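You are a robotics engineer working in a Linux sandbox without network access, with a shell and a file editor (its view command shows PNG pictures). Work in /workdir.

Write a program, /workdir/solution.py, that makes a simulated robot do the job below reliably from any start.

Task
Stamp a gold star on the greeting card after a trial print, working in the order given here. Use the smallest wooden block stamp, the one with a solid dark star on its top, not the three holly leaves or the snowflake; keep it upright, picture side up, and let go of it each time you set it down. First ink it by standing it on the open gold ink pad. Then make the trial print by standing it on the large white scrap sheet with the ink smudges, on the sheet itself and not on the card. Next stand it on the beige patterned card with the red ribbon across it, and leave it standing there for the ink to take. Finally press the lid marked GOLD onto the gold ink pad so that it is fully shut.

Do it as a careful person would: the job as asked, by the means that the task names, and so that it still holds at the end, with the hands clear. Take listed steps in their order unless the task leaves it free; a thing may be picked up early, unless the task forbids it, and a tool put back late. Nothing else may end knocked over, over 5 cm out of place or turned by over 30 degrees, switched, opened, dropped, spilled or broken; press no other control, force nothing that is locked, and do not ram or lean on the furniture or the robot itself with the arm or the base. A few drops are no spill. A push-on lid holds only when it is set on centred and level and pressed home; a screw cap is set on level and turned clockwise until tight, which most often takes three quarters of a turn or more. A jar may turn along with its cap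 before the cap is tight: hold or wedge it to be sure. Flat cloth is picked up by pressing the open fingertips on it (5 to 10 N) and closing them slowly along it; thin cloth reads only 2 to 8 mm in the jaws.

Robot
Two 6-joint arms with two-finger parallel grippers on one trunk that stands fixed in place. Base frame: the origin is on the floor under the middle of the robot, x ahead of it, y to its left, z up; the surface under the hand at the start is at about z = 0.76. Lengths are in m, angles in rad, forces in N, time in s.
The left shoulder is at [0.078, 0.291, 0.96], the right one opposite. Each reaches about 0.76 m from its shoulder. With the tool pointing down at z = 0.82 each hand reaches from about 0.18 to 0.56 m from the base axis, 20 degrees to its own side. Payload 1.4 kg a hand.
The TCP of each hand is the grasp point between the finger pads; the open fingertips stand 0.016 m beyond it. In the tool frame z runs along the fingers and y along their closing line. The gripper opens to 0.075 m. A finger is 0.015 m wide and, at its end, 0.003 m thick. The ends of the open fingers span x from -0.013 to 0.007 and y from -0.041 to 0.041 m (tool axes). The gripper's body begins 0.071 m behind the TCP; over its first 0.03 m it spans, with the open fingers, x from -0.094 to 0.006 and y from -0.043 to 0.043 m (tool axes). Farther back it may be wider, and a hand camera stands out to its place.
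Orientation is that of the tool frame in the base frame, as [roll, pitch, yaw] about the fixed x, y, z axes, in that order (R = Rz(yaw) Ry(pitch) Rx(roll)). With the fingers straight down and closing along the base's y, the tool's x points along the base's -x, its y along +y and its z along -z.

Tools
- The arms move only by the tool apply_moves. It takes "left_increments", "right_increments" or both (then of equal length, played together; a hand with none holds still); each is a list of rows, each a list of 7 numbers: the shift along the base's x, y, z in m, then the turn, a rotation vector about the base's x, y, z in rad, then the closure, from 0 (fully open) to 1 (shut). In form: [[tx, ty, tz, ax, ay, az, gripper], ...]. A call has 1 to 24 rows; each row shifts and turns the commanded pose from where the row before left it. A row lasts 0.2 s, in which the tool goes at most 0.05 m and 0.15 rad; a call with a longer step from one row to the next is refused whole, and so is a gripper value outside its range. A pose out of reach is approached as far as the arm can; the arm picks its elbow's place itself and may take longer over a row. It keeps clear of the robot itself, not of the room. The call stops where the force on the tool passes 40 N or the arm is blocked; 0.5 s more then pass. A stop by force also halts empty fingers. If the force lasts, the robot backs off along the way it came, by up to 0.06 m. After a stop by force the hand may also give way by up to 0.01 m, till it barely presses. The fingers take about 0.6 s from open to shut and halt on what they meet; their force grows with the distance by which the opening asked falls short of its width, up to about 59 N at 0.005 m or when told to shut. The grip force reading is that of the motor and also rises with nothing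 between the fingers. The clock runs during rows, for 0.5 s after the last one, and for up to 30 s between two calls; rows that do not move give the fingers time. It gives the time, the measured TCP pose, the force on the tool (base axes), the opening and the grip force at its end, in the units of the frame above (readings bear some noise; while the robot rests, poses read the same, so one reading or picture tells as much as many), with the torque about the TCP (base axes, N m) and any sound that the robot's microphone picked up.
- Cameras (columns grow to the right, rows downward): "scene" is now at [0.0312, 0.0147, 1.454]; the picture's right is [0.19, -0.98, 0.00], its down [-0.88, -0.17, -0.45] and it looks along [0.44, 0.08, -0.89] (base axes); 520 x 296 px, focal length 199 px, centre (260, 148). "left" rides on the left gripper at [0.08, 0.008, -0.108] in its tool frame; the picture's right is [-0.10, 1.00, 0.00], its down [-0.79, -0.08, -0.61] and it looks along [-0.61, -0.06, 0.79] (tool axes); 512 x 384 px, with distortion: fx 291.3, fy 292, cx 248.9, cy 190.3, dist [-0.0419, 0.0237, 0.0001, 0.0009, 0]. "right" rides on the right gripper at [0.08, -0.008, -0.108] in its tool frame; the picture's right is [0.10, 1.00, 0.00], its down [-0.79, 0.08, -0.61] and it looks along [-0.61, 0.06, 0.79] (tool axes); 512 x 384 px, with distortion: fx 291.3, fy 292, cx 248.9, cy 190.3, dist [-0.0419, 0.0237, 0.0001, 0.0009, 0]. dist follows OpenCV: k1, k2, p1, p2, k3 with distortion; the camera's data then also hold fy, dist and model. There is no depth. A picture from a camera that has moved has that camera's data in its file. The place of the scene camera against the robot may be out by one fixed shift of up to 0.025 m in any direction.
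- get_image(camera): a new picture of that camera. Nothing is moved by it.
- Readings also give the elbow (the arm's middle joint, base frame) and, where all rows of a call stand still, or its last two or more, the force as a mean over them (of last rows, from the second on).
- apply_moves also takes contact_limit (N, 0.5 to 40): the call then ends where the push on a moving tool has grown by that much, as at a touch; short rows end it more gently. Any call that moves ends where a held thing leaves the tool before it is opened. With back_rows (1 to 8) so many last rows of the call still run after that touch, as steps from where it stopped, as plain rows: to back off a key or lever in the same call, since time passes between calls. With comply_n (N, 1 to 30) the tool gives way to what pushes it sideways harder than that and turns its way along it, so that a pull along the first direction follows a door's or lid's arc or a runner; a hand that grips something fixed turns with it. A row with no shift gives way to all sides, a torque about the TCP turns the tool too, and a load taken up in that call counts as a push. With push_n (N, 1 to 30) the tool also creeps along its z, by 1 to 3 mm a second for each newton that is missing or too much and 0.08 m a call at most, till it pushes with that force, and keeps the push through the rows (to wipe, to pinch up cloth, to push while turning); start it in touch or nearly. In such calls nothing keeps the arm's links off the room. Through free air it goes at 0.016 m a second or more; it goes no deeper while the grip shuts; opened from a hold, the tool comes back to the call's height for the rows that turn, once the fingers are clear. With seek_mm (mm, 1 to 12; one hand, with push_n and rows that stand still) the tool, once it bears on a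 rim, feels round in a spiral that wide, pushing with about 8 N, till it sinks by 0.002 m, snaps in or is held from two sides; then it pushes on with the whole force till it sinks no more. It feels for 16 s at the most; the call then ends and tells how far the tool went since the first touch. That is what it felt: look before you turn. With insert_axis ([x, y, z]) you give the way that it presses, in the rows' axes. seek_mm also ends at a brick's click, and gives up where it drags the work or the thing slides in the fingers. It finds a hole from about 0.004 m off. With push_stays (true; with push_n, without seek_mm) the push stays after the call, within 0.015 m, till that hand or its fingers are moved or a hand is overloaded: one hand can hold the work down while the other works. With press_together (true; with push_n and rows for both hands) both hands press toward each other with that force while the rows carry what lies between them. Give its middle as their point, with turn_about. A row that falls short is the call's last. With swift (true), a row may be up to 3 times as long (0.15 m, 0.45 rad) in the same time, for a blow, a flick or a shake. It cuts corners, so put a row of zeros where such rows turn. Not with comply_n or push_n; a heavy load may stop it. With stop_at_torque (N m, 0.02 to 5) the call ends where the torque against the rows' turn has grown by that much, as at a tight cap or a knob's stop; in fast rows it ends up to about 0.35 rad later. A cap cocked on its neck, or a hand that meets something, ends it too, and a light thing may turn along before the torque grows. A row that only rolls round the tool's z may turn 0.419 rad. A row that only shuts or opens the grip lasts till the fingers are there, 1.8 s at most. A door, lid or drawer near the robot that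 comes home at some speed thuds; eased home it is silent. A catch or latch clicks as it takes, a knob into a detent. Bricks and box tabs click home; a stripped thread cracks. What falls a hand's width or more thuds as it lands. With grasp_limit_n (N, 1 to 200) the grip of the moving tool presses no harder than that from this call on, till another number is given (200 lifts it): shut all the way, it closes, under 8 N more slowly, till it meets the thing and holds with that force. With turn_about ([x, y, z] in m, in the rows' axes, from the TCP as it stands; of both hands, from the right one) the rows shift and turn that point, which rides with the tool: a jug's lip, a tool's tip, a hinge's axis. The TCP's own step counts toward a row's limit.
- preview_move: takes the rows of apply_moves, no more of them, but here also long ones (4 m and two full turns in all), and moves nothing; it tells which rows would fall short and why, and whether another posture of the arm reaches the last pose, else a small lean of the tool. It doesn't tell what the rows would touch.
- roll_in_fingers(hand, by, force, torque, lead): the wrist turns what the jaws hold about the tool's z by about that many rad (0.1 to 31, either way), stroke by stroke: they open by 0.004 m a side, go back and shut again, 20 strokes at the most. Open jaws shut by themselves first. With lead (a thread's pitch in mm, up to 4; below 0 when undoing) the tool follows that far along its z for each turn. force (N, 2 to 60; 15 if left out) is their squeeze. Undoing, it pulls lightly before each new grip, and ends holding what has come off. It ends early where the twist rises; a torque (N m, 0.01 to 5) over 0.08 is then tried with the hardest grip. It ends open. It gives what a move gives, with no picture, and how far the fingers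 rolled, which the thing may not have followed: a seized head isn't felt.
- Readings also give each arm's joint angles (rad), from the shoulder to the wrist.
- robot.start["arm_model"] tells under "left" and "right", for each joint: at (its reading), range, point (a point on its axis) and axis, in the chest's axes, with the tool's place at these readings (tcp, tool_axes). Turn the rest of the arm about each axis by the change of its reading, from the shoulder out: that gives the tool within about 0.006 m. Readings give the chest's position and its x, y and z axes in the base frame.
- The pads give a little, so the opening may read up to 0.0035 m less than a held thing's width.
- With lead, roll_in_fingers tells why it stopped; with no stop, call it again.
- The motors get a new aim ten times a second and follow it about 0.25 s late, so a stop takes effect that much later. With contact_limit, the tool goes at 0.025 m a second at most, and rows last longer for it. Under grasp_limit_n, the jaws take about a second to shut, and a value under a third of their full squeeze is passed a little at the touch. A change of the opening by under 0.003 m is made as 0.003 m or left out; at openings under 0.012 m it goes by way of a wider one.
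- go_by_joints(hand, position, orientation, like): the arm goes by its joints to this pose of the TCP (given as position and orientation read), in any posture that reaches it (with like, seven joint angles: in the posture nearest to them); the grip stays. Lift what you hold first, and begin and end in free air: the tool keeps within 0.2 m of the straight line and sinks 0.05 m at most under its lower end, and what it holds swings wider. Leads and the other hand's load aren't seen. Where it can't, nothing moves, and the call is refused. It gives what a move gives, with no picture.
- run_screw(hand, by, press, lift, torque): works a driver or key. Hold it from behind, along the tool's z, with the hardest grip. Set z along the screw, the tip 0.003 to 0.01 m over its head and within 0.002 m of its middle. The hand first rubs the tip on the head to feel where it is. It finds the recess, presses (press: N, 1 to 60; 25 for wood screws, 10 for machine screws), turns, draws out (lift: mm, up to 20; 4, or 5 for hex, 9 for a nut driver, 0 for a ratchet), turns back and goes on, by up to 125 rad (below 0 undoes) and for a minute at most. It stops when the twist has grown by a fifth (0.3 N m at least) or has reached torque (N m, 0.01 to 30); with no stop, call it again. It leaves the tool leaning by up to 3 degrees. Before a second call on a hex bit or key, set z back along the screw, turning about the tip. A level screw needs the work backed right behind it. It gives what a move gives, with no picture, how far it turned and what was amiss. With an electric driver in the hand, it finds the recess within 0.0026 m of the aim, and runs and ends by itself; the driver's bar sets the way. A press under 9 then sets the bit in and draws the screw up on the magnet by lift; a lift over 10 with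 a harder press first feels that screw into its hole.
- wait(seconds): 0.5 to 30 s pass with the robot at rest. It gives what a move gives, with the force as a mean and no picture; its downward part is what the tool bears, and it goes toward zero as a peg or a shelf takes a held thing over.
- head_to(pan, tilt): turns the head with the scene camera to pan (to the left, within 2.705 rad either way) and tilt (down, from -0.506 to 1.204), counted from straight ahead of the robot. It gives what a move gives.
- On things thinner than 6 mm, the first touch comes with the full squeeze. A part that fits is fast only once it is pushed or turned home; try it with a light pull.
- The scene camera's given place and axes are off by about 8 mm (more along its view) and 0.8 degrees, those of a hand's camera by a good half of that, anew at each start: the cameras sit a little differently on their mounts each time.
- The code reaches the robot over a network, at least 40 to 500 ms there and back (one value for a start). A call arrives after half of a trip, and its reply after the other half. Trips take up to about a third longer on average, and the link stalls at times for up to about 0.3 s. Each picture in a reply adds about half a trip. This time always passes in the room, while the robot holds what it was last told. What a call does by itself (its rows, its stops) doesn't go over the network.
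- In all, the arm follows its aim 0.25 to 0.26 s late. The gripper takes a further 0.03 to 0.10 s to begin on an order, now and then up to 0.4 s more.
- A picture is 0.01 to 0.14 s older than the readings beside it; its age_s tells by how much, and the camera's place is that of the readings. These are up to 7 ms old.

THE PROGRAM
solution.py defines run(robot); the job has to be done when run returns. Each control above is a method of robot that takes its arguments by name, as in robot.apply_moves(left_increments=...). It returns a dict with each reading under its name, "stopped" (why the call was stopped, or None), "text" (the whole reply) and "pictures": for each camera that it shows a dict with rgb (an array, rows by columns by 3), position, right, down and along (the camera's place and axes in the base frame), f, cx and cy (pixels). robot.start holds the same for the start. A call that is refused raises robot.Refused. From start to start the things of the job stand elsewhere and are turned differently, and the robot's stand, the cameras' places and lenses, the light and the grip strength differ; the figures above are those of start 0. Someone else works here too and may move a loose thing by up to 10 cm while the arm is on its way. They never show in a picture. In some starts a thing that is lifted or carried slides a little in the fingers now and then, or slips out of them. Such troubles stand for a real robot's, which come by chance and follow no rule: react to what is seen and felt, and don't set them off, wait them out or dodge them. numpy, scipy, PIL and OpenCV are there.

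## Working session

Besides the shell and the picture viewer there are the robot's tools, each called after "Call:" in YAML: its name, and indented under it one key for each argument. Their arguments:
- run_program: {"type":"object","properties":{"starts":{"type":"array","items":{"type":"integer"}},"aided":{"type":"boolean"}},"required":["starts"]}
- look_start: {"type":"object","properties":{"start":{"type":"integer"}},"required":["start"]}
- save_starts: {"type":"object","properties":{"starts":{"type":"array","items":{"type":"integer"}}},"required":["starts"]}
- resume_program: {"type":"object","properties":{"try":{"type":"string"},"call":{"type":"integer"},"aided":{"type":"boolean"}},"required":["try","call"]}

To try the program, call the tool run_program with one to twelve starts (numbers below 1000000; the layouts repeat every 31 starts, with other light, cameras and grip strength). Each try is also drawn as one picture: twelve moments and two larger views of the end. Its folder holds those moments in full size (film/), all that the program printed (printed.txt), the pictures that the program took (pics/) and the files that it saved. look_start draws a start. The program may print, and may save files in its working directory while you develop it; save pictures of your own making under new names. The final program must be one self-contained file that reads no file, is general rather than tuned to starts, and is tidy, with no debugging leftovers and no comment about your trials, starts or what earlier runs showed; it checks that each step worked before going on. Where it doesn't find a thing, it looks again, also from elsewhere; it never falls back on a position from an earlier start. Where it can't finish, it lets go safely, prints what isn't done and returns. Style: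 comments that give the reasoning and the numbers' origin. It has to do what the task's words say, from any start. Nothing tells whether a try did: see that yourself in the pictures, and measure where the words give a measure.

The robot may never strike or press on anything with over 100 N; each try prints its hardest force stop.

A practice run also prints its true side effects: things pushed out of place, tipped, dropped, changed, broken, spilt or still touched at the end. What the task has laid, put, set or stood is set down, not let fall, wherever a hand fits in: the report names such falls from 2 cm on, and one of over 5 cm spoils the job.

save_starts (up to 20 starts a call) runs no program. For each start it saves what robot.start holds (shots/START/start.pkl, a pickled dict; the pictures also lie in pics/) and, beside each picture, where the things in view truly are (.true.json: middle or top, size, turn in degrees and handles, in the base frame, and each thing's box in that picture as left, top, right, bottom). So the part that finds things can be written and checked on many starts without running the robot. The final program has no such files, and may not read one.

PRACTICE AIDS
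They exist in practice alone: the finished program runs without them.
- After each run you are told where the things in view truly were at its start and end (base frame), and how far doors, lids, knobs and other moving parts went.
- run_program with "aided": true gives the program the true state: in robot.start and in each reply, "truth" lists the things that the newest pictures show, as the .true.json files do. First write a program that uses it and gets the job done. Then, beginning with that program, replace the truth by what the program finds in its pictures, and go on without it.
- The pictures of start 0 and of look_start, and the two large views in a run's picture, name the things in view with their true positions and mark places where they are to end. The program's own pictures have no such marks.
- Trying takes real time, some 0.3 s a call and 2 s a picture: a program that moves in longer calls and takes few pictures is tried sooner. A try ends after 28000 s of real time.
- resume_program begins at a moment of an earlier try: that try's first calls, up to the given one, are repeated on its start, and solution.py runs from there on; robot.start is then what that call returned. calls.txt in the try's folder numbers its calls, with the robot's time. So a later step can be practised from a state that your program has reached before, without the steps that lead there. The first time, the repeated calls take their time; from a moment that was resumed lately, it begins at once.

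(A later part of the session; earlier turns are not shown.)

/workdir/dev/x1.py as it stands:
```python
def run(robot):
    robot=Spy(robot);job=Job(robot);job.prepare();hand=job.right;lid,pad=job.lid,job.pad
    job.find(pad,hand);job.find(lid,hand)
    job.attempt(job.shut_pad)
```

```bash
cd /workdir && for d in $(ls -d runs/* | tail -4); do echo == $d; grep -E 'PLAN|TRUE|DONE|PRINT|heard|stop|reach' $d/log.txt | uniq | cut -c1-150; done
```

```text
== runs/017_start0
PLAN the GOLD lid -> the gold ink pad: right lean 0.15 take 90 set 97 fwd 0.000
DONE lay_lid
        TRUE lid-pad [ 1.  -0.1] dyaw 0 tilt 0 z [0.769, 0.781] pad [0.462, -0.062] 97.0
        TRUE lid-pad [0. 0.] dyaw -1 tilt 0 z [0.769, 0.781] pad [0.459, -0.062] 98.0
DONE ease_lid_in
        TRUE lid-pad [-1.   0.1] dyaw 0 tilt 0 z [0.769, 0.781] pad [0.459, -0.062] 98.0
        TRUE lid-pad [-0.5 -0.9] dyaw 0 tilt 0 z [0.769, 0.781] pad [0.459, -0.062] 98.0
   #69 t=111.1 {} [458.5 -54.8 794.2] [-4.2, -1.5, 13.1] 0.0 ['heard: snap']
DONE press_lid
        TRUE lid-pad [0. 0.] dyaw 0 tilt 0 z [0.767, 0.779] pad [0.459, -0.062] 98.0
== runs/017_start1
PLAN the GOLD lid -> the gold ink pad: right lean 0.30 take 93 set 25 fwd 0.000
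PRINT Beginning again: the gold ink pad keeps out of sight.
DONE set_down
DONE recover
        TRUE lid-pad [-113.1   56.2] dyaw 67 tilt 0 z [0.76, 0.772] pad [0.496, -0.112] 23.0
PLAN the GOLD lid -> the gold ink pad: right lean 0.30 take 92 set 25 fwd 0.000
        TRUE lid-pad [ -3.5 126.3] dyaw 67 tilt 0 z [0.76, 0.772] pad [0.496, -0.112] 23.0
        TRUE lid-pad [ -3.6 126.3] dyaw 67 tilt 0 z [0.76, 0.772] pad [0.496, -0.112] 23.0
        TRUE lid-pad [ -4.5 126.2] dyaw 67 tilt 0 z [0.76, 0.772] pad [0.496, -0.112] 23.0
PRINT Beginning again: the gold ink pad keeps out of sight.
DONE set_down
DONE recover
        TRUE lid-pad [-113.1   54.1] dyaw 67 tilt 0 z [0.76, 0.772] pad [0.496, -0.112] 23.0
PLAN the GOLD lid -> the gold ink pad: right lean 0.30 take 93 set 25 fwd 0.000
        TRUE lid-pad [ -3.7 125.3] dyaw 67 tilt 0 z [0.76, 0.772] pad [0.496, -0.112] 23.0
        TRUE lid-pad [ -5.4 125.3] dyaw 67 tilt 0 z [0.76, 0.772] pad [0.496, -0.112] 23.0
        TRUE lid-pad [ -5.7 125.3] dyaw 67 tilt 0 z [0.76, 0.772] pad [0.496, -0.112] 23.0
PRINT Beginning again: the gold ink pad keeps out of sight.
DONE set_down
DONE recover
        TRUE lid-pad [-114.2   52.1] dyaw 67 tilt 0 z [0.76, 0.772] pad [0.496, -0.112] 23.0
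PLAN the GOLD lid -> the gold ink pad: right lean 0.30 take 92 set 25 fwd 0.000
        TRUE lid-pad [ -6.6 125.4] dyaw 67 tilt 0 z [0.76, 0.772] pad [0.496, -0.112] 23.0
        TRUE lid-pad [ -7.5 125.4] dyaw 67 tilt 0 z [0.76, 0.772] pad [0.496, -0.112] 23.0
        TRUE lid-pad [ -8.  125.3] dyaw 67 tilt 0 z [0.76, 0.772] pad [0.496, -0.112] 23.0
PRINT Beginning again: the gold ink pad keeps out of sight.
DONE set_down
DONE recover
        TRUE lid-pad [-116.4   50.3] dyaw 66 tilt 0 z [0.76, 0.772] pad [0.496, -0.112] 23.0
PLAN the GOLD lid -> the gold ink pad: right lean 0.30 take 92 set 25 fwd 0.000
        TRUE lid-pad [ -9.  126.5] dyaw 66 tilt 0 z [0.76, 0.772] pad [0.496, -0.112] 23.0
        TRUE lid-pad [-10.  126.4] dyaw 66 tilt 0 z [0.76, 0.772] pad [0.496, -0.112] 23.0
        TRUE lid-pad [ -9.9 126.4] dyaw 66 tilt 0 z [0.76, 0.772] pad [0.496, -0.112] 23.0
PRINT Beginning again: the gold ink pad keeps out of sight.
DONE set_down
DONE recover
        TRUE lid-pad [-117.5   48.3] dyaw 66 tilt 0 z [0.76, 0.772] pad [0.496, -0.112] 23.0
PLAN the GOLD lid -> the gold ink pad: right lean 0.30 take 92 set 25 fwd 0.000
        TRUE lid-pad [-11.4 126.5] dyaw 66 tilt 0 z [0.76, 0.772] pad [0.496, -0.112] 23.0
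        TRUE lid-pad [-12.2 126.4] dyaw 66 tilt 0 z [0.76, 0.772] pad [0.496, -0.112] 23.0
        TRUE lid-pad [-12.6 126.4] dyaw 66 tilt 0 z [0.76, 0.772] pad [0.496, -0.112] 23.0
PRINT Beginning again: the gold ink pad keeps out of sight.
DONE set_down
DONE recover
== runs/017_start2
PLAN the GOLD lid -> the gold ink pad: right lean 0.52 take 93 set 66 fwd 0.000
DONE lay_lid
        TRUE lid-pad [0. 0.] dyaw 0 tilt 0 z [0.769, 0.781] pad [0.552, -0.104] 63.0
PRINT Beginning again: the hand didn't settle at the GOLD lid.
DONE recover
        TRUE lid-pad [0. 0.] dyaw 0 tilt 0 z [0.769, 0.781] pad [0.552, -0.104] 63.0
PLAN the GOLD lid -> the gold ink pad: right lean 0.52 take 66 set 66 fwd 0.000
        TRUE lid-pad [0. 0.] dyaw 0 tilt 0 z [0.769, 0.781] pad [0.552, -0.104] 63.0
PRINT Beginning again: the gold ink pad is no longer where it was.
DONE set_down
DONE recover
        TRUE lid-pad [78.7 29.9] dyaw 0 tilt 9 z [0.76, 0.789] pad [0.491, -0.161] 63.0
PLAN the GOLD lid -> the gold ink pad: right lean 0.52 take 66 set 66 fwd 0.000
        TRUE lid-pad [ 78.  -31.7] dyaw 0 tilt 9 z [0.76, 0.789] pad [0.491, -0.161] 63.0
        TRUE lid-pad [ 78.2 -31.1] dyaw 0 tilt 9 z [0.76, 0.789] pad [0.491, -0.161] 63.0
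        TRUE lid-pad [ 78.2 -31.2] dyaw 0 tilt 9 z [0.76, 0.789] pad [0.491, -0.161] 63.0
PRINT Beginning again: the gold ink pad is no longer where it was.
DONE set_down
DONE recover
        TRUE lid-pad [78.  29.8] dyaw 0 tilt 9 z [0.76, 0.789] pad [0.49, -0.161] 63.0
PLAN the GOLD lid -> the gold ink pad: right lean 0.52 take 66 set 66 fwd 0.000
        TRUE lid-pad [ 77.1 -32. ] dyaw 0 tilt 9 z [0.76, 0.789] pad [0.49, -0.161] 63.0
        TRUE lid-pad [ 77.3 -31.5] dyaw 0 tilt 9 z [0.76, 0.789] pad [0.49, -0.161] 63.0
        TRUE lid-pad [ 77.5 -31. ] dyaw 0 tilt 9 z [0.76, 0.789] pad [0.49, -0.161] 63.0
        TRUE lid-pad [ 77.3 -31.5] dyaw -1 tilt 9 z [0.76, 0.789] pad [0.49, -0.161] 63.0
        TRUE lid-pad [ 77.5 -31.1] dyaw -1 tilt 9 z [0.76, 0.789] pad [0.49, -0.161] 63.0
        TRUE lid-pad [ 77.5 -31. ] dyaw -1 tilt 9 z [0.76, 0.789] pad [0.49, -0.161] 63.0
PRINT Beginning again: the gold ink pad is no longer where it was.
DONE set_down
DONE recover
        TRUE lid-pad [81.3 29. ] dyaw -1 tilt 10 z [0.76, 0.789] pad [0.49, -0.161] 63.0
PLAN the GOLD lid -> the gold ink pad: right lean 0.52 take 65 set 66 fwd 0.000
        TRUE lid-pad [ 79.3 -34.2] dyaw -1 tilt 10 z [0.76, 0.789] pad [0.49, -0.161] 63.0
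        TRUE lid-pad [ 79.6 -33.5] dyaw -1 tilt 10 z [0.76, 0.789] pad [0.49, -0.161] 63.0
PRINT Beginning again: the gold ink pad is no longer where it was.
DONE set_down
DONE recover
        TRUE lid-pad [79.9 28.9] dyaw -1 tilt 9 z [0.76, 0.789] pad [0.49, -0.161] 63.0
PLAN the GOLD lid -> the gold ink pad: right lean 0.52 take 65 set 66 fwd 0.000
        TRUE lid-pad [ 78.3 -32.9] dyaw -1 tilt 9 z [0.76, 0.789] pad [0.49, -0.161] 63.0
        TRUE lid-pad [ 78.7 -32. ] dyaw -1 tilt 9 z [0.76, 0.789] pad [0.49, -0.161] 63.0
        TRUE lid-pad [ 78.8 -31.8] dyaw -1 tilt 9 z [0.76, 0.789] pad [0.49, -0.161] 63.0
        TRUE lid-pad [ 77.6 -32.9] dyaw -1 tilt 9 z [0.76, 0.789] pad [0.49, -0.161] 63.0
        TRUE lid-pad [ 78.3 -31.3] dyaw -1 tilt 9 z [0.76, 0.789] pad [0.49, -0.161] 63.0
        TRUE lid-pad [ 78.9 -31.5] dyaw -1 tilt 10 z [0.76, 0.789] pad [0.49, -0.161] 63.0
        TRUE lid-pad [ 79.3 -32.6] dyaw -1 tilt 9 z [0.76, 0.789] pad [0.49, -0.161] 63.0
        TRUE lid-pad [ 79.2 -32.9] dyaw -1 tilt 9 z [0.76, 0.789] pad [0.49, -0.161] 63.0
PRINT Beginning again: the gold ink pad is no longer where it was.
DONE set_down
DONE recover
== runs/017_start6
PLAN the GOLD lid -> the gold ink pad: right lean 0.42 take 92 set -8 fwd 0.000
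DONE lay_lid
        TRUE lid-pad [ 2.5 -3.7] dyaw 0 tilt 4 z [0.767, 0.787] pad [0.543, -0.084] -9.0
        TRUE lid-pad [ 2.1 -0.7] dyaw 0 tilt 2 z [0.768, 0.783] pad [0.543, -0.085] -9.0
DONE ease_lid_in
        TRUE lid-pad [0. 0.] dyaw -1 tilt 0 z [0.769, 0.781] pad [0.544, -0.089] -11.0
   #70 t=115.9 {} [541.9 -94.5 792.8] [2.0, 1.1, 16.0] 0.0 ['heard: snap']
DONE press_lid
        TRUE lid-pad [0. 0.] dyaw -1 tilt 0 z [0.769, 0.781] pad [0.544, -0.089] -11.0
```

```bash
cd /workdir && wc -l dev/p*.py dev/dbg.py dev/x1.py && cat dev/p1_vision.py
```

```text
  453 dev/p1_old.py
  525 dev/p1_vision.py
  255 dev/p2_arm.py
  415 dev/p3_job.py
   58 dev/dbg.py
    4 dev/x1.py
 1710 total
"""Ink the star stamp, make a trial print, stamp the card and shut the gold ink pad.

The arms' readings are off by millimetres and degrees, so all fine work is done relative to
the hand cameras: each thing is a small model of known size that is fitted to a picture, which
gives its place and also how the hand truly stands over the table. Every step starts from a
fresh look and ends with one. Lengths are in m and angles in rad unless a name says otherwise.
"""
import copy
import itertools
from typing import NamedTuple

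import cv2
import numpy as np
from scipy.spatial.transform import Rotation

TABLE_Z = 0.76  # from the task; the cameras measure the hand's height over it anew
UP = np.array([0.0, 0.0, 1.0])
inv = np.linalg.inv


# ---------------------------------------------------------------- frames

def turn(vector):
    return cv2.Rodrigues(np.array(vector, float))[0]


def turn_of(matrix):
    return Rotation.from_matrix(matrix).as_rotvec()


def frame(matrix=np.eye(3), place=(0, 0, 0)):
    pose = np.eye(4)
    pose[:3, :3], pose[:3, 3] = matrix, place
    return pose


def shift(x, y, z):
    return frame(place=(x, y, z))


def upright(place, yaw):
    return frame(turn(UP * yaw), place)


def apply(pose, points):
    return np.asarray(points) @ pose[:3, :3].T + pose[:3, 3]


def wrap(angle, period=2 * np.pi):
    return (angle + period / 2) % period - period / 2


def yaw_of(pose):
    return np.arctan2(pose[1, 0] - pose[0, 1], pose[0, 0] + pose[1, 1])


def apart(a, b):
    """Level distance between two poses."""
    return np.linalg.norm(a[:2, 3] - b[:2, 3])


def grid(half_x, half_y, cell, z=0.0):
    """Points of a level patch, as rows (y) by columns (x) by 3."""
    x, y = np.meshgrid(*(np.arange(-round(h / cell), round(h / cell) + 1) * cell
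                         for h in (half_x, half_y)))
    return np.stack([x, y, np.full_like(x, z)], -1)


# ---------------------------------------------------------------- pictures

RED, GREEN, BLUE = np.eye(3, dtype=np.float32)

# One open finger in the tool frame (x, y, z). The tip is as the task gives it, the rest is
# read off the hand pictures. First its outline near the tip, then the corners of its root.
FINGER_OUTLINE = np.array([[0.007, 0.0445, -0.0115], [0.007, 0.0403, 0.0157],
                           [0.007, 0.0375, 0.0157], [-0.004, 0.0375, 0.0157],
                           [-0.013, 0.0375, 0.0045]])
FINGER_ROOT = np.array([[0.007, 0.061, -0.036], [0.007, 0.064, -0.066], [-0.047, 0.0375, -0.04]])
MIRROR = np.array([1, -1, 1])
FULL_OPENING = 0.075


class View:
    """A hand camera's picture with a mask of the pixels that the gripper leaves free."""

    def __init__(self, picture):
        self.rgb = cv2.GaussianBlur(picture["rgb"].astype(np.float32), (0, 0), 0.6)
        self.focal = np.array([picture["f"], picture["fy"]])
        self.centre = np.array([picture["cx"], picture["cy"]])
        self.dist = picture["dist"]
        self.free = np.zeros(self.rgb.shape[:2], np.float32)
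        self.free[2:280, 2:-2] = 1  # the gripper's body fills the rows below

    def pixels(self, points):
        """Project points given in the camera's frame; the lens model is good to 55 degrees."""
        ray = np.clip(points[..., :2] / np.maximum(points[..., 2:], 1e-3), -1.5, 1.5)
        r2 = (ray ** 2).sum(-1, keepdims=True)
        k1, k2, p1, p2 = self.dist[:4]
        tangential = 2 * ray[..., :1] * ray[..., 1:] * [p1, p2] + (r2 + 2 * ray ** 2) * [p2, p1]
        return self.centre + self.focal * (ray * (1 + k1 * r2 + k2 * r2 ** 2) + tangential)

    def read(self, pixels):
        """Colours at these pixels, and whether each is in plain view."""
        pixels = pixels.astype(np.float32)
        return (cv2.remap(self.rgb, pixels, None, cv2.INTER_CUBIC),
                cv2.remap(self.free, pixels, None, cv2.INTER_NEAREST) > 0)

    def patch(self, pose, points):
        return self.read(self.pixels(apply(pose, points)))

    def without(self, pose, corners):
        """This view less what a convex body in this pose hides."""
        view = copy.copy(self)
        view.free = self.free.copy()
        hull = cv2.convexHull(np.round(self.pixels(apply(pose, corners))).astype(np.int32))
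        cv2.fillConvexPoly(view.free, hull, 0)
        cv2.polylines(view.free, [hull], True, 0, 4)
        return view

    def without_fingers(self, mount, opening):
        finger = np.vstack([FINGER_OUTLINE, FINGER_ROOT]) - [0, (FULL_OPENING - opening) / 2, 0]
        return self.without(inv(mount), finger).without(inv(mount), finger * MIRROR)


# ---------------------------------------------------------------- fitting a model to a picture

def improve(pose, misfit, prior, scale, steps):
    """Gauss-Newton steps on a pose; misfits well over `scale` count less (Cauchy weights)."""
    sizes = np.array([1e-4] * 3 + [3e-3] * 3)
    nudges = [frame(turn(d[3:]), d[:3]) for d in np.diag(sizes)]
    for _ in range(steps):
        weight = 1 / np.sqrt(1 + (misfit(pose) / scale) ** 2)
        here, *nudged = (np.r_[misfit(p) * weight, prior(p)]
                         for p in [pose] + [pose @ nudge for nudge in nudges])
        slopes = (np.array(nudged) - here).T / sizes
        # The damping keeps a direction that the picture leaves open from running away.
        damping = np.diag([1 / 0.02] * 3 + [1 / 0.3] * 3) ** 2
        step = -np.linalg.solve(slopes.T @ slopes + damping, slopes.T @ here)
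        pose = pose @ frame(turn(step[3:]), step[:3])
    return pose


def edge(start, end, colour, spacing=0.0025, margin=0.003, either=False):
    """Rows of (point, direction, colour, either) along a straight edge. The picture is higher in
    `colour` on the edge's left, as seen from the camera; with `either`, on one of its sides."""
    start, end = np.array(start, float), np.array(end, float)
    length = np.linalg.norm(end - start)
    along = np.linspace(margin, length - margin, max(2, int(length / spacing)))[:, None]
    direction = (end - start) / length
    return np.array([[*point, *direction, *colour, either] for point in start + along * direction])


def sides(half_x, half_y, z, x=0.0):
    """A level rectangle's sides as (start, end), anticlockwise from above."""
    corners = np.array([[x + half_x, -half_y, z], [x + half_x, half_y, z],
                        [x - half_x, half_y, z], [x - half_x, -half_y, z]])
    return [corners[[i, (i + 1) % 4]] for i in range(4)]


def slant(side, eye):
    """Tangent of the angle under which the eye sees the wall under a side; below 0, hidden."""
    outward = np.cross(side[1] - side[0], UP)
    sight = eye - side[0]
    return sight @ outward / np.linalg.norm(outward) / sight[2]


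def fit_edges(view, pose, edges, prior, reaches):
    """Move a model (pose in the camera's frame) onto the picture's edges, searching `reaches`
    pixels to either side in turn. Gives the pose, the share of the edges in view that were
    met within a pixel, and the share that is in view."""
    for reach in reaches:
        rows = edges(inv(pose)[:3, 3])
        points, colours, either = rows[:, :3], rows[:, 6:9], rows[:, 9:] > 0
        at = view.pixels(apply(pose, points))
        along = view.pixels(apply(pose, points + 1e-4 * rows[:, 3:6])) - at
        along /= np.linalg.norm(along, axis=1, keepdims=True) + 1e-12
        left = np.c_[along[:, 1], -along[:, 0]]
        offsets = np.arange(-reach - 1, reach + 1.1, 0.5)
        line = at[:, None] + offsets[:, None] * left[:, None]
        rgb, free = zip(*(view.read(line + k * along[:, None]) for k in (-1.3, 0, 1.3)))
        profile = np.einsum("nkc,nc->nk", np.mean(rgb, 0), colours)
        free = np.all(free, 0)
        rise = (profile[:, 2:] - profile[:, :-2]) * (free[:, 2:] & free[:, :-2])
        rise = np.where(either, np.abs(rise), rise)
        seen = free[:, np.abs(offsets) <= 2].all(1)
        best = np.argmax(rise[:, 1:-1], 1) + 1
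        before, peak, after = (rise[np.arange(len(best)), best + k] for k in (-1, 0, 1))
        fraction = 0.5 * (before - after) / np.minimum(before - 2 * peak + after, -1e-6)
        target = at + left * (offsets[best + 1] + 0.5 * np.clip(fraction, -1, 1))[:, None]
        # A rise of 4 grey levels a pixel stands clear of the cameras' grain.
        found = seen & (peak > 4) & (peak >= np.maximum(before, after))

        def misfit(p):
            return ((view.pixels(apply(p, points)) - target) * left).sum(1) * found

        pose = improve(pose, misfit, prior, max(0.5, reach / 4), 3)
    met = found & (np.abs(misfit(pose)) < 1)
    return pose, met.sum() / max(seen.sum(), 1), seen.mean()


def standardised(values):
    return (values - values.mean()) / (values.std() + 1e-6)


def likeness(a, b):
    return float(np.mean(standardised(a) * standardised(b))) if len(a) > 20 else 0.0


def within(points, half_x, half_y, x=0.0, y=0.0):
    return (np.abs(points[..., 0] - x) < half_x) & (np.abs(points[..., 1] - y) < half_y)


def tint(rgb, white):
    """Saturation and hue of a colour against a white in the same light. The hue is 0 for red,
    about 0.4 for brown and 0.7 for gold; glare pales a colour but leaves its hue."""
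    red, green, blue = np.median(rgb, 0) / np.maximum(np.median(white, 0), 1)
    return (red - blue) / max(red, 1e-3), (green - blue) / max(red - blue, 1e-3)


# ---------------------------------------------------------------- the things

class Thing:
    """A box-like thing. Its frame has the origin in the middle of its foot, z up. Sizes are the
    things' own; the artwork on them was measured in pictures rectified to their tops."""
    cell = 0.002       # grain of the coarse search
    rim = 0.008        # width of the surroundings that belong to its look
    period = np.pi     # turn after which the drawing repeats
    colour = BLUE      # blue parts white from gold, wood and the table best

    def __init__(self):
        self.pose = None  # where it was last seen, in the base frame

    def share_in(self, view, pose):
        return view.patch(pose, grid(*self.half, 0.004, self.height))[1].mean()

    def corners(self):
        return np.array([[x * self.half[0], y * self.half[1], z * self.height]
                         for x in (-1, 1) for y in (-1, 1) for z in (0, 1)])

    def covers(self, place, margin=0.0):
        if self.pose is None:
            return np.zeros(np.shape(place)[:-1], bool)
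        return within(apply(inv(self.pose), place), self.half[0] + margin, self.half[1] + margin)

    def guesses(self, view, camera, foot):
        """Likely poses, best first: the picture is laid flat onto the plane of the thing's top
        and its drawing is correlated with that in steps of 9 degrees."""
        ahead = camera[:3, 2] * [1, 1, 0]
        over = camera[2, 3] - foot - self.height
        middle = camera[:3, 3] - over * UP + 0.7 * over * ahead / np.linalg.norm(ahead)
        span = 1.1 * over + self.half[0]
        plane = grid(span, span, self.cell) + middle
        rgb, free = view.patch(inv(camera), plane)
        free = free.astype(np.float32)
        image = (rgb @ self.colour - 100) * free
        reach = np.hypot(*self.half) + self.rim
        window = grid(reach, reach, self.cell)
        best, best_yaw = np.full(free.shape, -1.0), np.zeros(free.shape)

        def summed(values, kernel):
            return cv2.filter2D(values, -1, kernel.astype(np.float32), borderType=cv2.BORDER_CONSTANT)

        for yaw in np.arange(0, self.period - 0.01, np.radians(9)):
            points = window @ turn(UP * yaw)
            mask = within(points, self.half[0] + self.rim, self.half[1] + self.rim)
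            drawn = cv2.GaussianBlur(self.drawing(points), (0, 0), 1.0) * mask
            count = summed(free, mask) + 1e-3
            image_sum, drawn_sum = summed(image, mask), summed(free, drawn)
            spread = (np.maximum(summed(image ** 2, mask) - image_sum ** 2 / count, 9 * count)
                      * np.maximum(summed(free, drawn ** 2) - drawn_sum ** 2 / count, 1e-3 * count))
            score = (summed(image, drawn) - image_sum * drawn_sum / count) / np.sqrt(spread)
            score[count < 0.6 * mask.sum()] = -1
            best_yaw[score > best] = yaw
            best = np.maximum(best, score)
        for _ in range(4):
            row, column = np.unravel_index(np.argmax(best), best.shape)
            if best[row, column] < 0.45:
                return
            yield upright([*plane[row, column, :2], foot], best_yaw[row, column])
            cv2.circle(best, (int(column), int(row)), int(min(self.half) / self.cell), -1, -1)

    def fit(self, view, pose, prior, least_seen):
        """The pose that the picture gives near this one, or None if it isn't this thing. A narrow
        search comes first, since a wide one may catch on a neighbour's edge."""
        for reaches in ((5, 3, 2, 2), (14, 9, 6, 4, 2.5, 2)):
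            fitted, met, seen = fit_edges(view, pose, self.edges, prior, reaches)
            self.quality = (met, seen)
            if met > 0.78 and seen > least_seen:
                points = grid(*self.half, 0.001, self.height)
                rgb, free = view.patch(fitted, points)
                if self.shows(points[free], rgb[free]):
                    return fitted
        return None


class Lid(Thing):
    name = "the GOLD lid"
    half, height = (0.048, 0.034), 0.012
    period = 2 * np.pi
    # Taken across its 68 mm (the 96 don't fit), with the fingertips down on the table.
    grip_period, grip_height, grip_opening = np.pi, 0.002, FULL_OPENING
    grip_places = (0.0, 0.02, -0.02)
    hover = 0.026                  # over its seat for the last look: well clear of the sponge
    band = (0.011, 0.028, -0.031)  # half sizes and middle of the label's gold band
    dot = 0.006                    # radius of the white dot in that band
    stems = (0.0157, 0.0267)       # x of the upright strokes of L and D

    def from_dot(self, points):
        return np.hypot(points[..., 0] - self.band[2], points[..., 1])

    def drawing(self, points):
        gold = within(points, *self.band) & (self.from_dot(points) > self.dot)
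        lettering = within(points, 0.026, 0.006, 0.011, 0.0055)
        return np.select([gold, lettering, within(points, *self.half)], [0.1, 0.6, 1.0], 0.3)

    def edges(self, eye):
        rows = [edge(*side, -BLUE) for side in sides(*self.band[:2], self.height, self.band[2])]
        # Where a grey wall shows beside the top, neither of its two edges is dependable.
        rows += [edge(*side, BLUE, either=True) for side in sides(*self.half, self.height)
                 if slant(side, eye) < 0.03]
        if np.linalg.norm(eye) < 0.22:  # near enough to make out a stroke of 2.5 mm
            for x in self.stems:
                rows += [edge(*(side + [0, 0.006, 0]), -BLUE, 0.001, 0.0)
                         for side in sides(0.0012, 0.0035, self.height, x)[::2]]
        for angle in np.linspace(0, 2 * np.pi, 12, endpoint=False):
            c, s = np.cos(angle), np.sin(angle)
            rows.append([[self.band[2] + self.dot * c, self.dot * s, self.height, -s, c, 0, *BLUE, False]])
        return np.vstack(rows)

    def shows(self, points, rgb):
        """The RED and BROWN lids bear the same label: the band's hue tells them apart."""
        gold = within(points, 0.009, 0.026, self.band[2]) & (self.from_dot(points) > 0.008)
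        white = self.from_dot(points) < 0.004
        if gold.sum() < 100 or white.sum() < 10:
            return False
        saturation, hue = tint(rgb[gold], rgb[white])
        self.quality += (saturation, hue)
        return saturation > 0.06 and 0.54 < hue < 0.95


class Pad(Thing):
    name = "the gold ink pad"
    half, height = (0.048, 0.034), 0.0155
    ledge, lip = 0.007, 0.012   # heights of the base, where the lid seats, and of the lip inside it
    sponge = (0.040, 0.026)
    colour = 0.8 * RED - 1.2 * BLUE  # high on gold, low on the white base in light or shade
    rim = 0.002

    def drawing(self, points):
        return within(points, *self.sponge).astype(float)

    def edges(self, eye):
        """Outlines of the sponge and the white base: a wall's foot if it is seen, else its top.
        All corners are rounded by about a millimetre, which moves the outlines in."""
        rows = []
        for inner, outer in zip(sides(*self.sponge, self.height - 0.001), sides(*self.half, self.ledge - 0.001)):
            if slant(inner, eye) > 0:
                inner[:, 2] = self.lip + 0.0003
            if slant(outer, eye) > 0:
                outer[:, 2] = 0.0017
            rows.append(edge(*inner, self.colour))
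            # Seen flatter than this, the sponge hides all but a hair of the white behind it.
            if slant(inner, eye) > -0.65:
                rows.append(edge(*outer, -self.colour, 0.004, 0.005))
        return np.vstack(rows)

    def shows(self, points, rgb):
        """An even gold sponge, unlike the blue and green pads, inside a paler rim."""
        ink = within(points, 0.037, 0.023)
        rim = ~within(points, 0.042, 0.028)
        if ink.sum() < 60 or rim.sum() < 100:
            return False
        redness = np.log((rgb @ RED + 5) / (rgb @ BLUE + 5).clip(1))
        saturation, hue = tint(rgb[ink], rgb[rim][redness[rim] <= np.median(redness[rim])])
        score = likeness(redness[ink | rim], ink[ink | rim].astype(float))
        self.quality += (saturation, hue, score)
        return saturation > 0.2 and 0.4 < hue < 0.95 and score > 0.7


class Card(Thing):
    name = "the card"
    half, height = (0.059, 0.061), 0.001
    colour = RED - GREEN  # only its ribbon is red
    ribbon = 0.0095       # half width; it runs along x through the middle

    def drawing(self, points):
        return within(points, self.half[0], self.ribbon).astype(float)

    def edges(self, eye):
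        return np.vstack([edge(*side, -BLUE, 0.004) for side in sides(*self.half, self.height)])

    def shows(self, points, rgb):
        score = likeness(rgb @ self.colour, self.drawing(points))
        self.quality += (score,)
        return score > 0.6


class Stamp(Thing):
    name = "the star stamp"
    half, height = (0.016, 0.016), 0.024
    cell, rim = 0.001, -0.003  # only the picture on it looks the same on any ground
    period = 2 * np.pi / 5
    colour = RED
    # Taken by the upper half, clear of the ink; 8 mm of room a side keeps off its neighbours.
    grip_period, grip_height, grip_opening = np.pi / 2, 0.009, 0.048
    grip_places = (0.0,)
    hover = 0.014
    star_y = -0.0009           # the star's middle lies this far off the block's

    def drawing(self, points):
        """A solid star with an outline round it, on pale paper."""
        x, y = points[..., 0], points[..., 1] - self.star_y
        angle = np.abs(wrap(np.arctan2(x, y), 2 * np.pi / 5))
        # The radius of the points of the star on whose edge this place lies.
        size = np.hypot(x, y) * (np.cos(angle) + 2.6 * np.sin(angle))
        return 1.0 - ((size < 0.00785) | ((size > 0.01075) & (size < 0.0129)))

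    def edges(self, eye):
        return np.vstack([edge(*side, RED, 0.002, 0.002) for side in sides(*self.half, self.height)])

    def squareness(self, view, pose):
        """How plainly the block's square outline shows in this pose, on any ground."""
        rows = self.edges(None)
        outward = np.cross(rows[:, 3:6], UP)
        rgb, free = view.patch(pose, rows[:, None, :3] + outward[:, None] * [[-0.0035], [-0.001], [0.0012]])
        steps = np.diff(np.log(np.maximum(rgb, 1) + 10), axis=1)
        return np.mean(np.minimum(np.linalg.norm(steps, axis=2), 0.35).sum(1)[free.all(1)])

    def match(self, view, pose, prior, blur):
        """Fit the drawn star to the picture, both blurred by `blur`; gives the pose and how alike they are."""
        points = grid(*self.half, 0.0002, self.height)
        ends = np.float32([[0, 0], [0, 1], [1, 1], [1, 0]]) * (len(points) - 1)
        corners = points[ends[:, 1].astype(int), ends[:, 0].astype(int)]
        outline = view.pixels(apply(pose, corners))
        low = np.clip(outline.min(0), 0, None).astype(int)
        window = np.s_[low[1]:int(outline[:, 1].max()), low[0]:int(outline[:, 0].max())]
        size = view.free[window].shape[::-1]
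        if min(size) < 10 or outline.max(0).min() < 0:
            return pose, 0.0
        pixel = np.linalg.norm(pose[:3, 3]) / view.focal[0]

        def pictured(art, p):
            warp = cv2.getPerspectiveTransform(ends, np.float32(view.pixels(apply(p, corners)) - low))
            return cv2.warpPerspective(np.float32(art), warp, size, borderMode=cv2.BORDER_REPLICATE)

        disc = pictured(np.hypot(points[..., 0], points[..., 1] - self.star_y) < 0.012, pose) > 0.5
        mask = np.float32(disc) * view.free[window]
        if mask.sum() < 0.7 * cv2.contourArea(np.float32(outline)) * np.pi * (0.012 / 0.032) ** 2:
            return pose, 0.0

        def blurred(image, sigma):
            total, weight = (cv2.GaussianBlur(i, (0, 0), sigma)[mask > 0] for i in (image * mask, mask))
            return total / weight

        def detail(image, sigma):
            return standardised(blurred(image, sigma) - blurred(image, 0.005 / pixel))  # less the shadows

        art = cv2.GaussianBlur(self.drawing(points), (0, 0), 0.45 * pixel / 0.0002)
        seen = detail(view.rgb[window] @ self.colour, blur / pixel)

        def misfit(p, lens):
            return detail(pictured(art, p), np.hypot(blur / pixel, lens)) - seen

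        # The cameras differ in sharpness, and a wrong blur would pass for a wrong distance.
        lens = min(np.arange(0.4, 1.3, 0.1), key=lambda lens: np.mean(misfit(pose, lens) ** 2))
        pose = improve(pose, lambda p: misfit(p, lens) * 0.6, prior, 1.0, 4)
        return pose, 1 - np.mean(misfit(pose, lens) ** 2) / 2

    def fit(self, view, pose, prior, least_seen):
        """The star is too fine for edges, so its picture is matched as a whole, coarse to fine."""
        for blur in (0.002, 0.001, 0.0003):
            pose, score = self.match(view, pose, prior, blur)
        self.quality = (score,)
        if score < 0.75:
            return None
        # The star fits five ways; the block's outline tells which is meant.
        star = shift(0, self.star_y, 0)
        ways = [pose @ star @ upright((0, 0, 0), k * self.period) @ inv(star) for k in range(5)]
        self.ways = self.ways2 = [float(self.squareness(view, way)) for way in ways]
        pose = max(ways, key=lambda way: self.squareness(view, way) - 0.01 * np.linalg.norm(prior(way)))
        pose, score = self.match(view, pose, prior, 0.0003)
        self.quality = (score,)
        self.quality += (self.squareness(view, pose),)
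        return pose if score > 0.85 and self.squareness(view, pose) > 0.2 else None


class Blank(Thing):
    """A place on the scrap sheet with room for the stamp. It is told by colour, not by a shape."""
    name = "a free place on the scrap sheet"
    half, height = (0.03, 0.03), 0.0
    cell = 0.002

    def survey(self, view, camera, middle, others):
        """For the table round `middle`: its points, the room from each to anything that is seen
        not to be paper, and the share of its surroundings that is seen to be paper."""
        points = grid(0.22, 0.22, self.cell) + [*middle[:2], TABLE_Z]
        rgb, free = view.patch(inv(camera), points)
        taken = np.any([thing.covers(points, 0.003) for thing in others], 0)
        # Blue over red is about 1.1 on the sheet, smudges too, and under 0.8 on table and card.
        paper = free & ~taken & (rgb @ BLUE > np.maximum(0.87 * (rgb @ RED), 50))
        room = cv2.distanceTransform((paper | ~free & ~taken).astype(np.uint8), cv2.DIST_L2, 5)
        size = 2 * round(self.half[0] / self.cell) + 1
        return points, room * self.cell, cv2.blur(paper.astype(np.float32), (size, size))


def find_mount(views, nominal):
    """The camera's true place on the gripper (it is some mm and half a degree off the given
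    one), from the outlines of the open fingertips. The fingers are dark in every picture, so
    the brightest of several pictures shows them against a light ground. None if they don't show."""
    view = views[0]
    view.rgb = np.max([v.rgb for v in views], 0)
    darker = -np.ones(3) / 3
    outlines = (FINGER_OUTLINE, (FINGER_OUTLINE * MIRROR)[::-1])
    rows = np.vstack([edge(a, b, darker, 0.0007, 0.0007)
                      for outline in outlines for a, b in zip(outline, outline[1:])])

    def prior(pose):
        off = inv(nominal) @ inv(pose)
        return np.r_[off[:3, 3] / 0.005, turn_of(off[:3, :3]) / 0.003]

    fits = [fit_edges(view, shift(x, y, 0) @ inv(nominal), lambda eye: rows, prior, (14, 8, 4, 2, 2))
            for x in (-0.004, 0, 0.004) for y in (-0.004, 0, 0.004)]
    pose, met, _ = max(fits, key=lambda fit: fit[1])
    find_mount.met = met
    return inv(pose) if met > 0.7 else None
```

```bash
cd /workdir && cat dev/p2_arm.py
```

```text
# ---------------------------------------------------------------- the arms

TIPS = np.array([0.002, 0.0, 0.016])  # middle between the fingertips' ends, in the tool frame
# The joints are springs with friction. Both sets of figures come from how far the joints trail
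# their aims: under a known load (N m per rad), and while they turn freely (rad).
STIFFNESS = np.array([80, 80, 80, 10, 10, 10])
FRICTION = np.array([0.003, 0.011, 0.008, 0.005, 0.006, 0.006])
STRAIGHT_ELBOW = 0.24  # the elbow's reading where the arm model is stretched out


class Trouble(Exception):
    """A step didn't go as it should; it is begun anew from a fresh look."""


class OutOfSight(Trouble):
    """A thing isn't where the last look had it."""


class Defeat(Exception):
    """The job can't be finished."""


def stance(tips, heading, lean):
    """The tool's pose with its fingertips at this place. The camera looks along `heading`, and
    `lean` tips the fingers from straight down toward it, which adds to the reach."""
    return frame(turn(UP * heading) @ turn([0, -lean, 0]) @ np.diag([-1, 1, -1]), tips) @ shift(*-TIPS)


def heading_of(pose):
    return np.arctan2(-pose[0, 1], pose[1, 1])


def toward(heading):
    return np.array([np.cos(heading), np.sin(heading), 0.0])


def tilt_of(pose):
    return np.arccos(np.clip(pose[2, 2], -1, 1))


def between(a, b):
    """The shift and the turn, in the base's axes, that lead from one pose to another."""
    return np.r_[(b - a)[:3, 3], turn_of(b[:3, :3] @ a[:3, :3].T)]


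def moved(pose, by):
    return frame(turn(by[3:]) @ pose[:3, :3], pose[:3, 3] + by[:3])


def raised(pose, by):
    return shift(0, 0, by) @ pose


def joint_step(jacobian, way):
    return np.linalg.solve(jacobian.T @ jacobian + 1e-5 * np.eye(6), jacobian.T @ way)


class Arm:
    """Kinematics from the robot's own arm model, to tell beforehand what is in easy reach."""

    def __init__(self, model, chest):
        self.joints = [i for i, (low, high) in enumerate(model["range"]) if high > low]
        self.at, self.range, self.points, self.axes = (
            np.array(model[key])[self.joints] for key in ("at", "range", "point", "axis"))
        self.points += chest
        self.tool = frame(Rotation.from_matrix(np.transpose(model["tool_axes"])).as_matrix(),
                          np.add(model["tcp"], chest))
        self.range[2, 0] = STRAIGHT_ELBOW  # it is not to bend the other way

    def forward(self, angles):
        """The tool's pose and its Jacobian."""
        pose, points, axes = np.eye(4), [], []
        for point, axis, angle in zip(self.points, self.axes, angles - self.at):
            points.append(apply(pose, point))
            axes.append(pose[:3, :3] @ axis)
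            pose = pose @ frame(turn(axis * angle), point) @ shift(*-point)
        pose = pose @ self.tool
        return pose, np.hstack([np.cross(axes, pose[:3, 3] - points), axes]).T

    def bearing(self, pose):
        """Direction from the shoulder to a pose."""
        x, y, _ = pose[:3, 3] - self.points[0]
        return np.arctan2(y, x)

    def solve(self, pose):
        """Joint angles for a pose with the fingers about down, or None."""
        bearing = self.bearing(pose)
        angles = np.array([bearing, 0.7, 1.4, 1.1, np.pi / 2, wrap(bearing - heading_of(pose))])
        for _ in range(25):
            here, jacobian = self.forward(angles)
            off = between(here, pose)
            if np.linalg.norm(off) < 2e-4:
                return angles
            step = joint_step(jacobian, off)
            angles = np.clip(angles + step * min(1, 0.5 / np.abs(step).max()), *self.range.T)
        return None

    def ease(self, pose):
        """1 where all joints are well off their ends, 0 at an end, -1 out of reach. A nearly
        straight elbow moves the tool poorly, so it needs more margin than the others."""
        angles = self.solve(pose)
        if angles is None:
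            return -1.0
        margins = np.abs(angles[:, None] - self.range).min(1) / [0.15, 0.15, 0.8, 0.1, 0.15, 0.3]
        return min(1.0, margins.min())


class Hand:
    """One arm with its gripper and camera. `pose` is the tool's read pose, corrected by the tilt
    and height that the camera last measured over the table."""

    def __init__(self, robot, side):
        self.robot, self.side = robot, side
        self.arm = Arm(robot.start["arm_model"][side], robot.start["chest position"])
        self.closure = 0.0
        self.sag = np.zeros(3)  # a turn in axes that swing with the arm, as the joints' errors do
        self.drop = 0.0
        self.gauged = self.parked = self.heard_snap = False
        self.load = self.hold = None  # the thing in the fingers and its pose in the tool frame
        self.note(robot.start)
        self.aim = self.read          # the commanded pose
        picture = robot.start["pictures"][side]
        axes = Rotation.from_matrix(np.c_[picture["right"], picture["down"], picture["along"]])
        self.mount = inv(self.read) @ frame(axes.as_matrix(), picture["position"])

    def note(self, reply):
        matrix = Rotation.from_euler("xyz", reply[self.side + "_orientation"]).as_matrix()
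        self.read = frame(matrix, reply[self.side + "_position"])
        self.angles = np.array(reply[self.side + "_joint angles"])[self.arm.joints]
        self.opening = reply[self.side + "_width"]
        self.heard_snap |= "snap" in reply.get("text", "")

    def corrected(self, pose, sign=1):
        sag = turn(UP * self.arm.bearing(pose)) @ self.sag
        return frame(turn(sign * sag) @ pose[:3, :3], pose[:3, 3] - sign * self.drop * UP)

    @property
    def pose(self):
        return self.corrected(self.read)

    @property
    def camera(self):
        return self.pose @ self.mount

    def view(self):
        picture = self.robot.get_image(camera=self.side)["pictures"][self.side]
        return View(picture).without_fingers(self.mount, self.opening)

    def gauge(self, pose):
        """Correct tilt and height by a thing that lies on the table (its pose in the camera's frame)."""
        off = np.cross((self.camera @ pose)[:3, 2], UP)
        self.sag = self.sag + turn(UP * -self.arm.bearing(self.read)) @ off
        self.drop += (self.camera @ pose)[2, 3] - TABLE_Z
        self.gauged = True

    def expecting(self, foot, tilt_doubt=0.015, height_doubt=0.004):
        """A prior for fits: the thing stands upright with its foot at this height. Between two
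        looks the gauge goes off by under a degree; the raw readings are off by up to six."""
        if not self.gauged:
            tilt_doubt, height_doubt = max(tilt_doubt, 0.07), 0.015
        up, over = self.camera[2, :3], self.camera[2, 3] - foot
        return lambda pose: np.r_[(pose[:3, 2] - up) / tilt_doubt, (over + up @ pose[:3, 3]) / height_doubt]

    def play(self, aims, **options):
        """Lead the commanded pose through these poses, within the limits on rows and calls."""
        rows = []
        for before, after in zip([self.aim, *aims], aims):
            way = between(before, after)
            parts = 1 + int(max(np.linalg.norm(way[:3]) / 0.048, np.linalg.norm(way[3:]) / 0.145))
            rows += [[*map(float, way / parts), self.closure]] * parts
        for first in range(0, len(rows), 24):
            try:
                reply = self.robot.apply_moves(**{self.side + "_increments": rows[first:first + 24]}, **options)
            except self.robot.Refused as refusal:
                raise Trouble(f"a move was refused: {refusal}")
            self.note(reply)
            if reply["stopped"] or "out of reach" in reply["text"]:
                self.aim = self.read
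                raise Trouble(f"the {self.side} arm fell short: {reply['stopped'] or 'out of reach'}")
        self.aim = aims[-1]

    def open(self, opening):
        self.load = None
        self.closure = max(0.0, 1 - opening / FULL_OPENING)
        self.play([self.aim] * 2)

    def shut(self, force):
        self.closure = 1.0
        self.play([self.aim] * 3, grasp_limit_n=force)

    def holds(self):
        """Whether the fingers stand at the load's width; the pads give by up to 3.5 mm."""
        return abs(self.opening + 0.001 - 2 * self.load.half[1]) < 0.004

    def press(self, force):
        """Push straight down with the fingertips, then ease off. Each joint is aimed as far past
        its place as its share of the load will bend it, so the tips neither slide nor lean."""
        pose, jacobian = self.arm.forward(self.angles)
        bend = force * jacobian.T @ np.r_[-UP, np.cross(pose[:3, :3] @ TIPS, -UP)] / STIFFNESS
        aims = [moved(self.read, between(pose, self.arm.forward(self.angles + bend * share)[0]))
                for share in np.linspace(0, 1, 2 + int(force / 2))]
        self.play(aims + aims[-1:] * 2)
        self.play(aims[::-1])

    def path(self, goal, pace):
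        """Poses from the read one straight to the goal, easing in and out. The heading goes round
        the way that the wrist allows: never through 'toward the shoulder'."""
        bearing, start = self.arm.bearing, self.read
        swing = np.diff([bearing(p) + wrap(heading_of(p) - bearing(p)) for p in (start, goal)])[0]
        rest = turn_of(turn(UP * -swing) @ goal[:3, :3] @ start[:3, :3].T)
        way = goal[:3, 3] - start[:3, 3]
        count = int(max(np.linalg.norm(way) / pace, (abs(swing) + np.linalg.norm(rest)) / 0.08)) + 2
        return [frame(turn(UP * swing * share) @ turn(rest * share) @ start[:3, :3], start[:3, 3] + way * share)
                for share in (1 - np.cos(np.linspace(0, np.pi, count + 1))) / 2]

    def glide(self, target, pace=0.025):
        """Move straight to a pose, `pace` a row. Each joint that has to turn is aimed ahead by what
        its friction takes; without that, a joint that reverses leaves the tool a centimetre off."""
        poses = self.path(self.corrected(target, -1), pace)
        angles, aims = self.angles, []
        for before, pose in zip(poses, poses[1:]):
            jacobian = self.arm.forward(angles)[1]
            step = joint_step(jacobian, between(before, pose))
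            angles = np.clip(angles + step, *self.arm.range.T)
            aims.append(moved(pose, jacobian @ (FRICTION * np.clip(step * len(poses) / 0.006, -1, 1))))
        self.play(aims)
        # A steady sag is learnt bit by bit, so that leaning on something can't wind the aim up.
        limit = np.repeat([0.004, 0.02], 3)
        self.aim = moved(self.aim, -0.3 * np.clip(between(self.read, poses[-1]), -limit, limit))

    def rise(self, height):
        """Lift straight up till the fingertips are at least this high over the table."""
        for _ in range(3):
            short = TABLE_Z + height - apply(self.pose, TIPS)[2]
            if short < 0.005:
                return
            self.glide(raised(self.pose, short), 0.012)

    def park(self):
        """Up and back before the shoulder, clear of the table's things and of the other arm."""
        if not self.parked:
            self.rise(0.08 if self.gauged else 0.21)
            self.glide(stance(self.arm.points[0] * [1, 1, 0] + [0.2, 0, TABLE_Z + 0.21], 0, 0))
            self.parked = True

    def over(self, place, height, swing=0.0):
        """A pose in reach from which the camera has this place in the clear part of its picture."""
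        bearing = self.arm.bearing(frame(place=place))
        for back, lean in itertools.product(np.arange(0, 0.3, 0.02), (0.0, 0.2, 0.35)):
            pose = stance([*(place - back * toward(bearing))[:2], TABLE_Z + height], bearing + swing, lean)
            if self.arm.ease(pose) > 0.5:
                return pose
        return None
```

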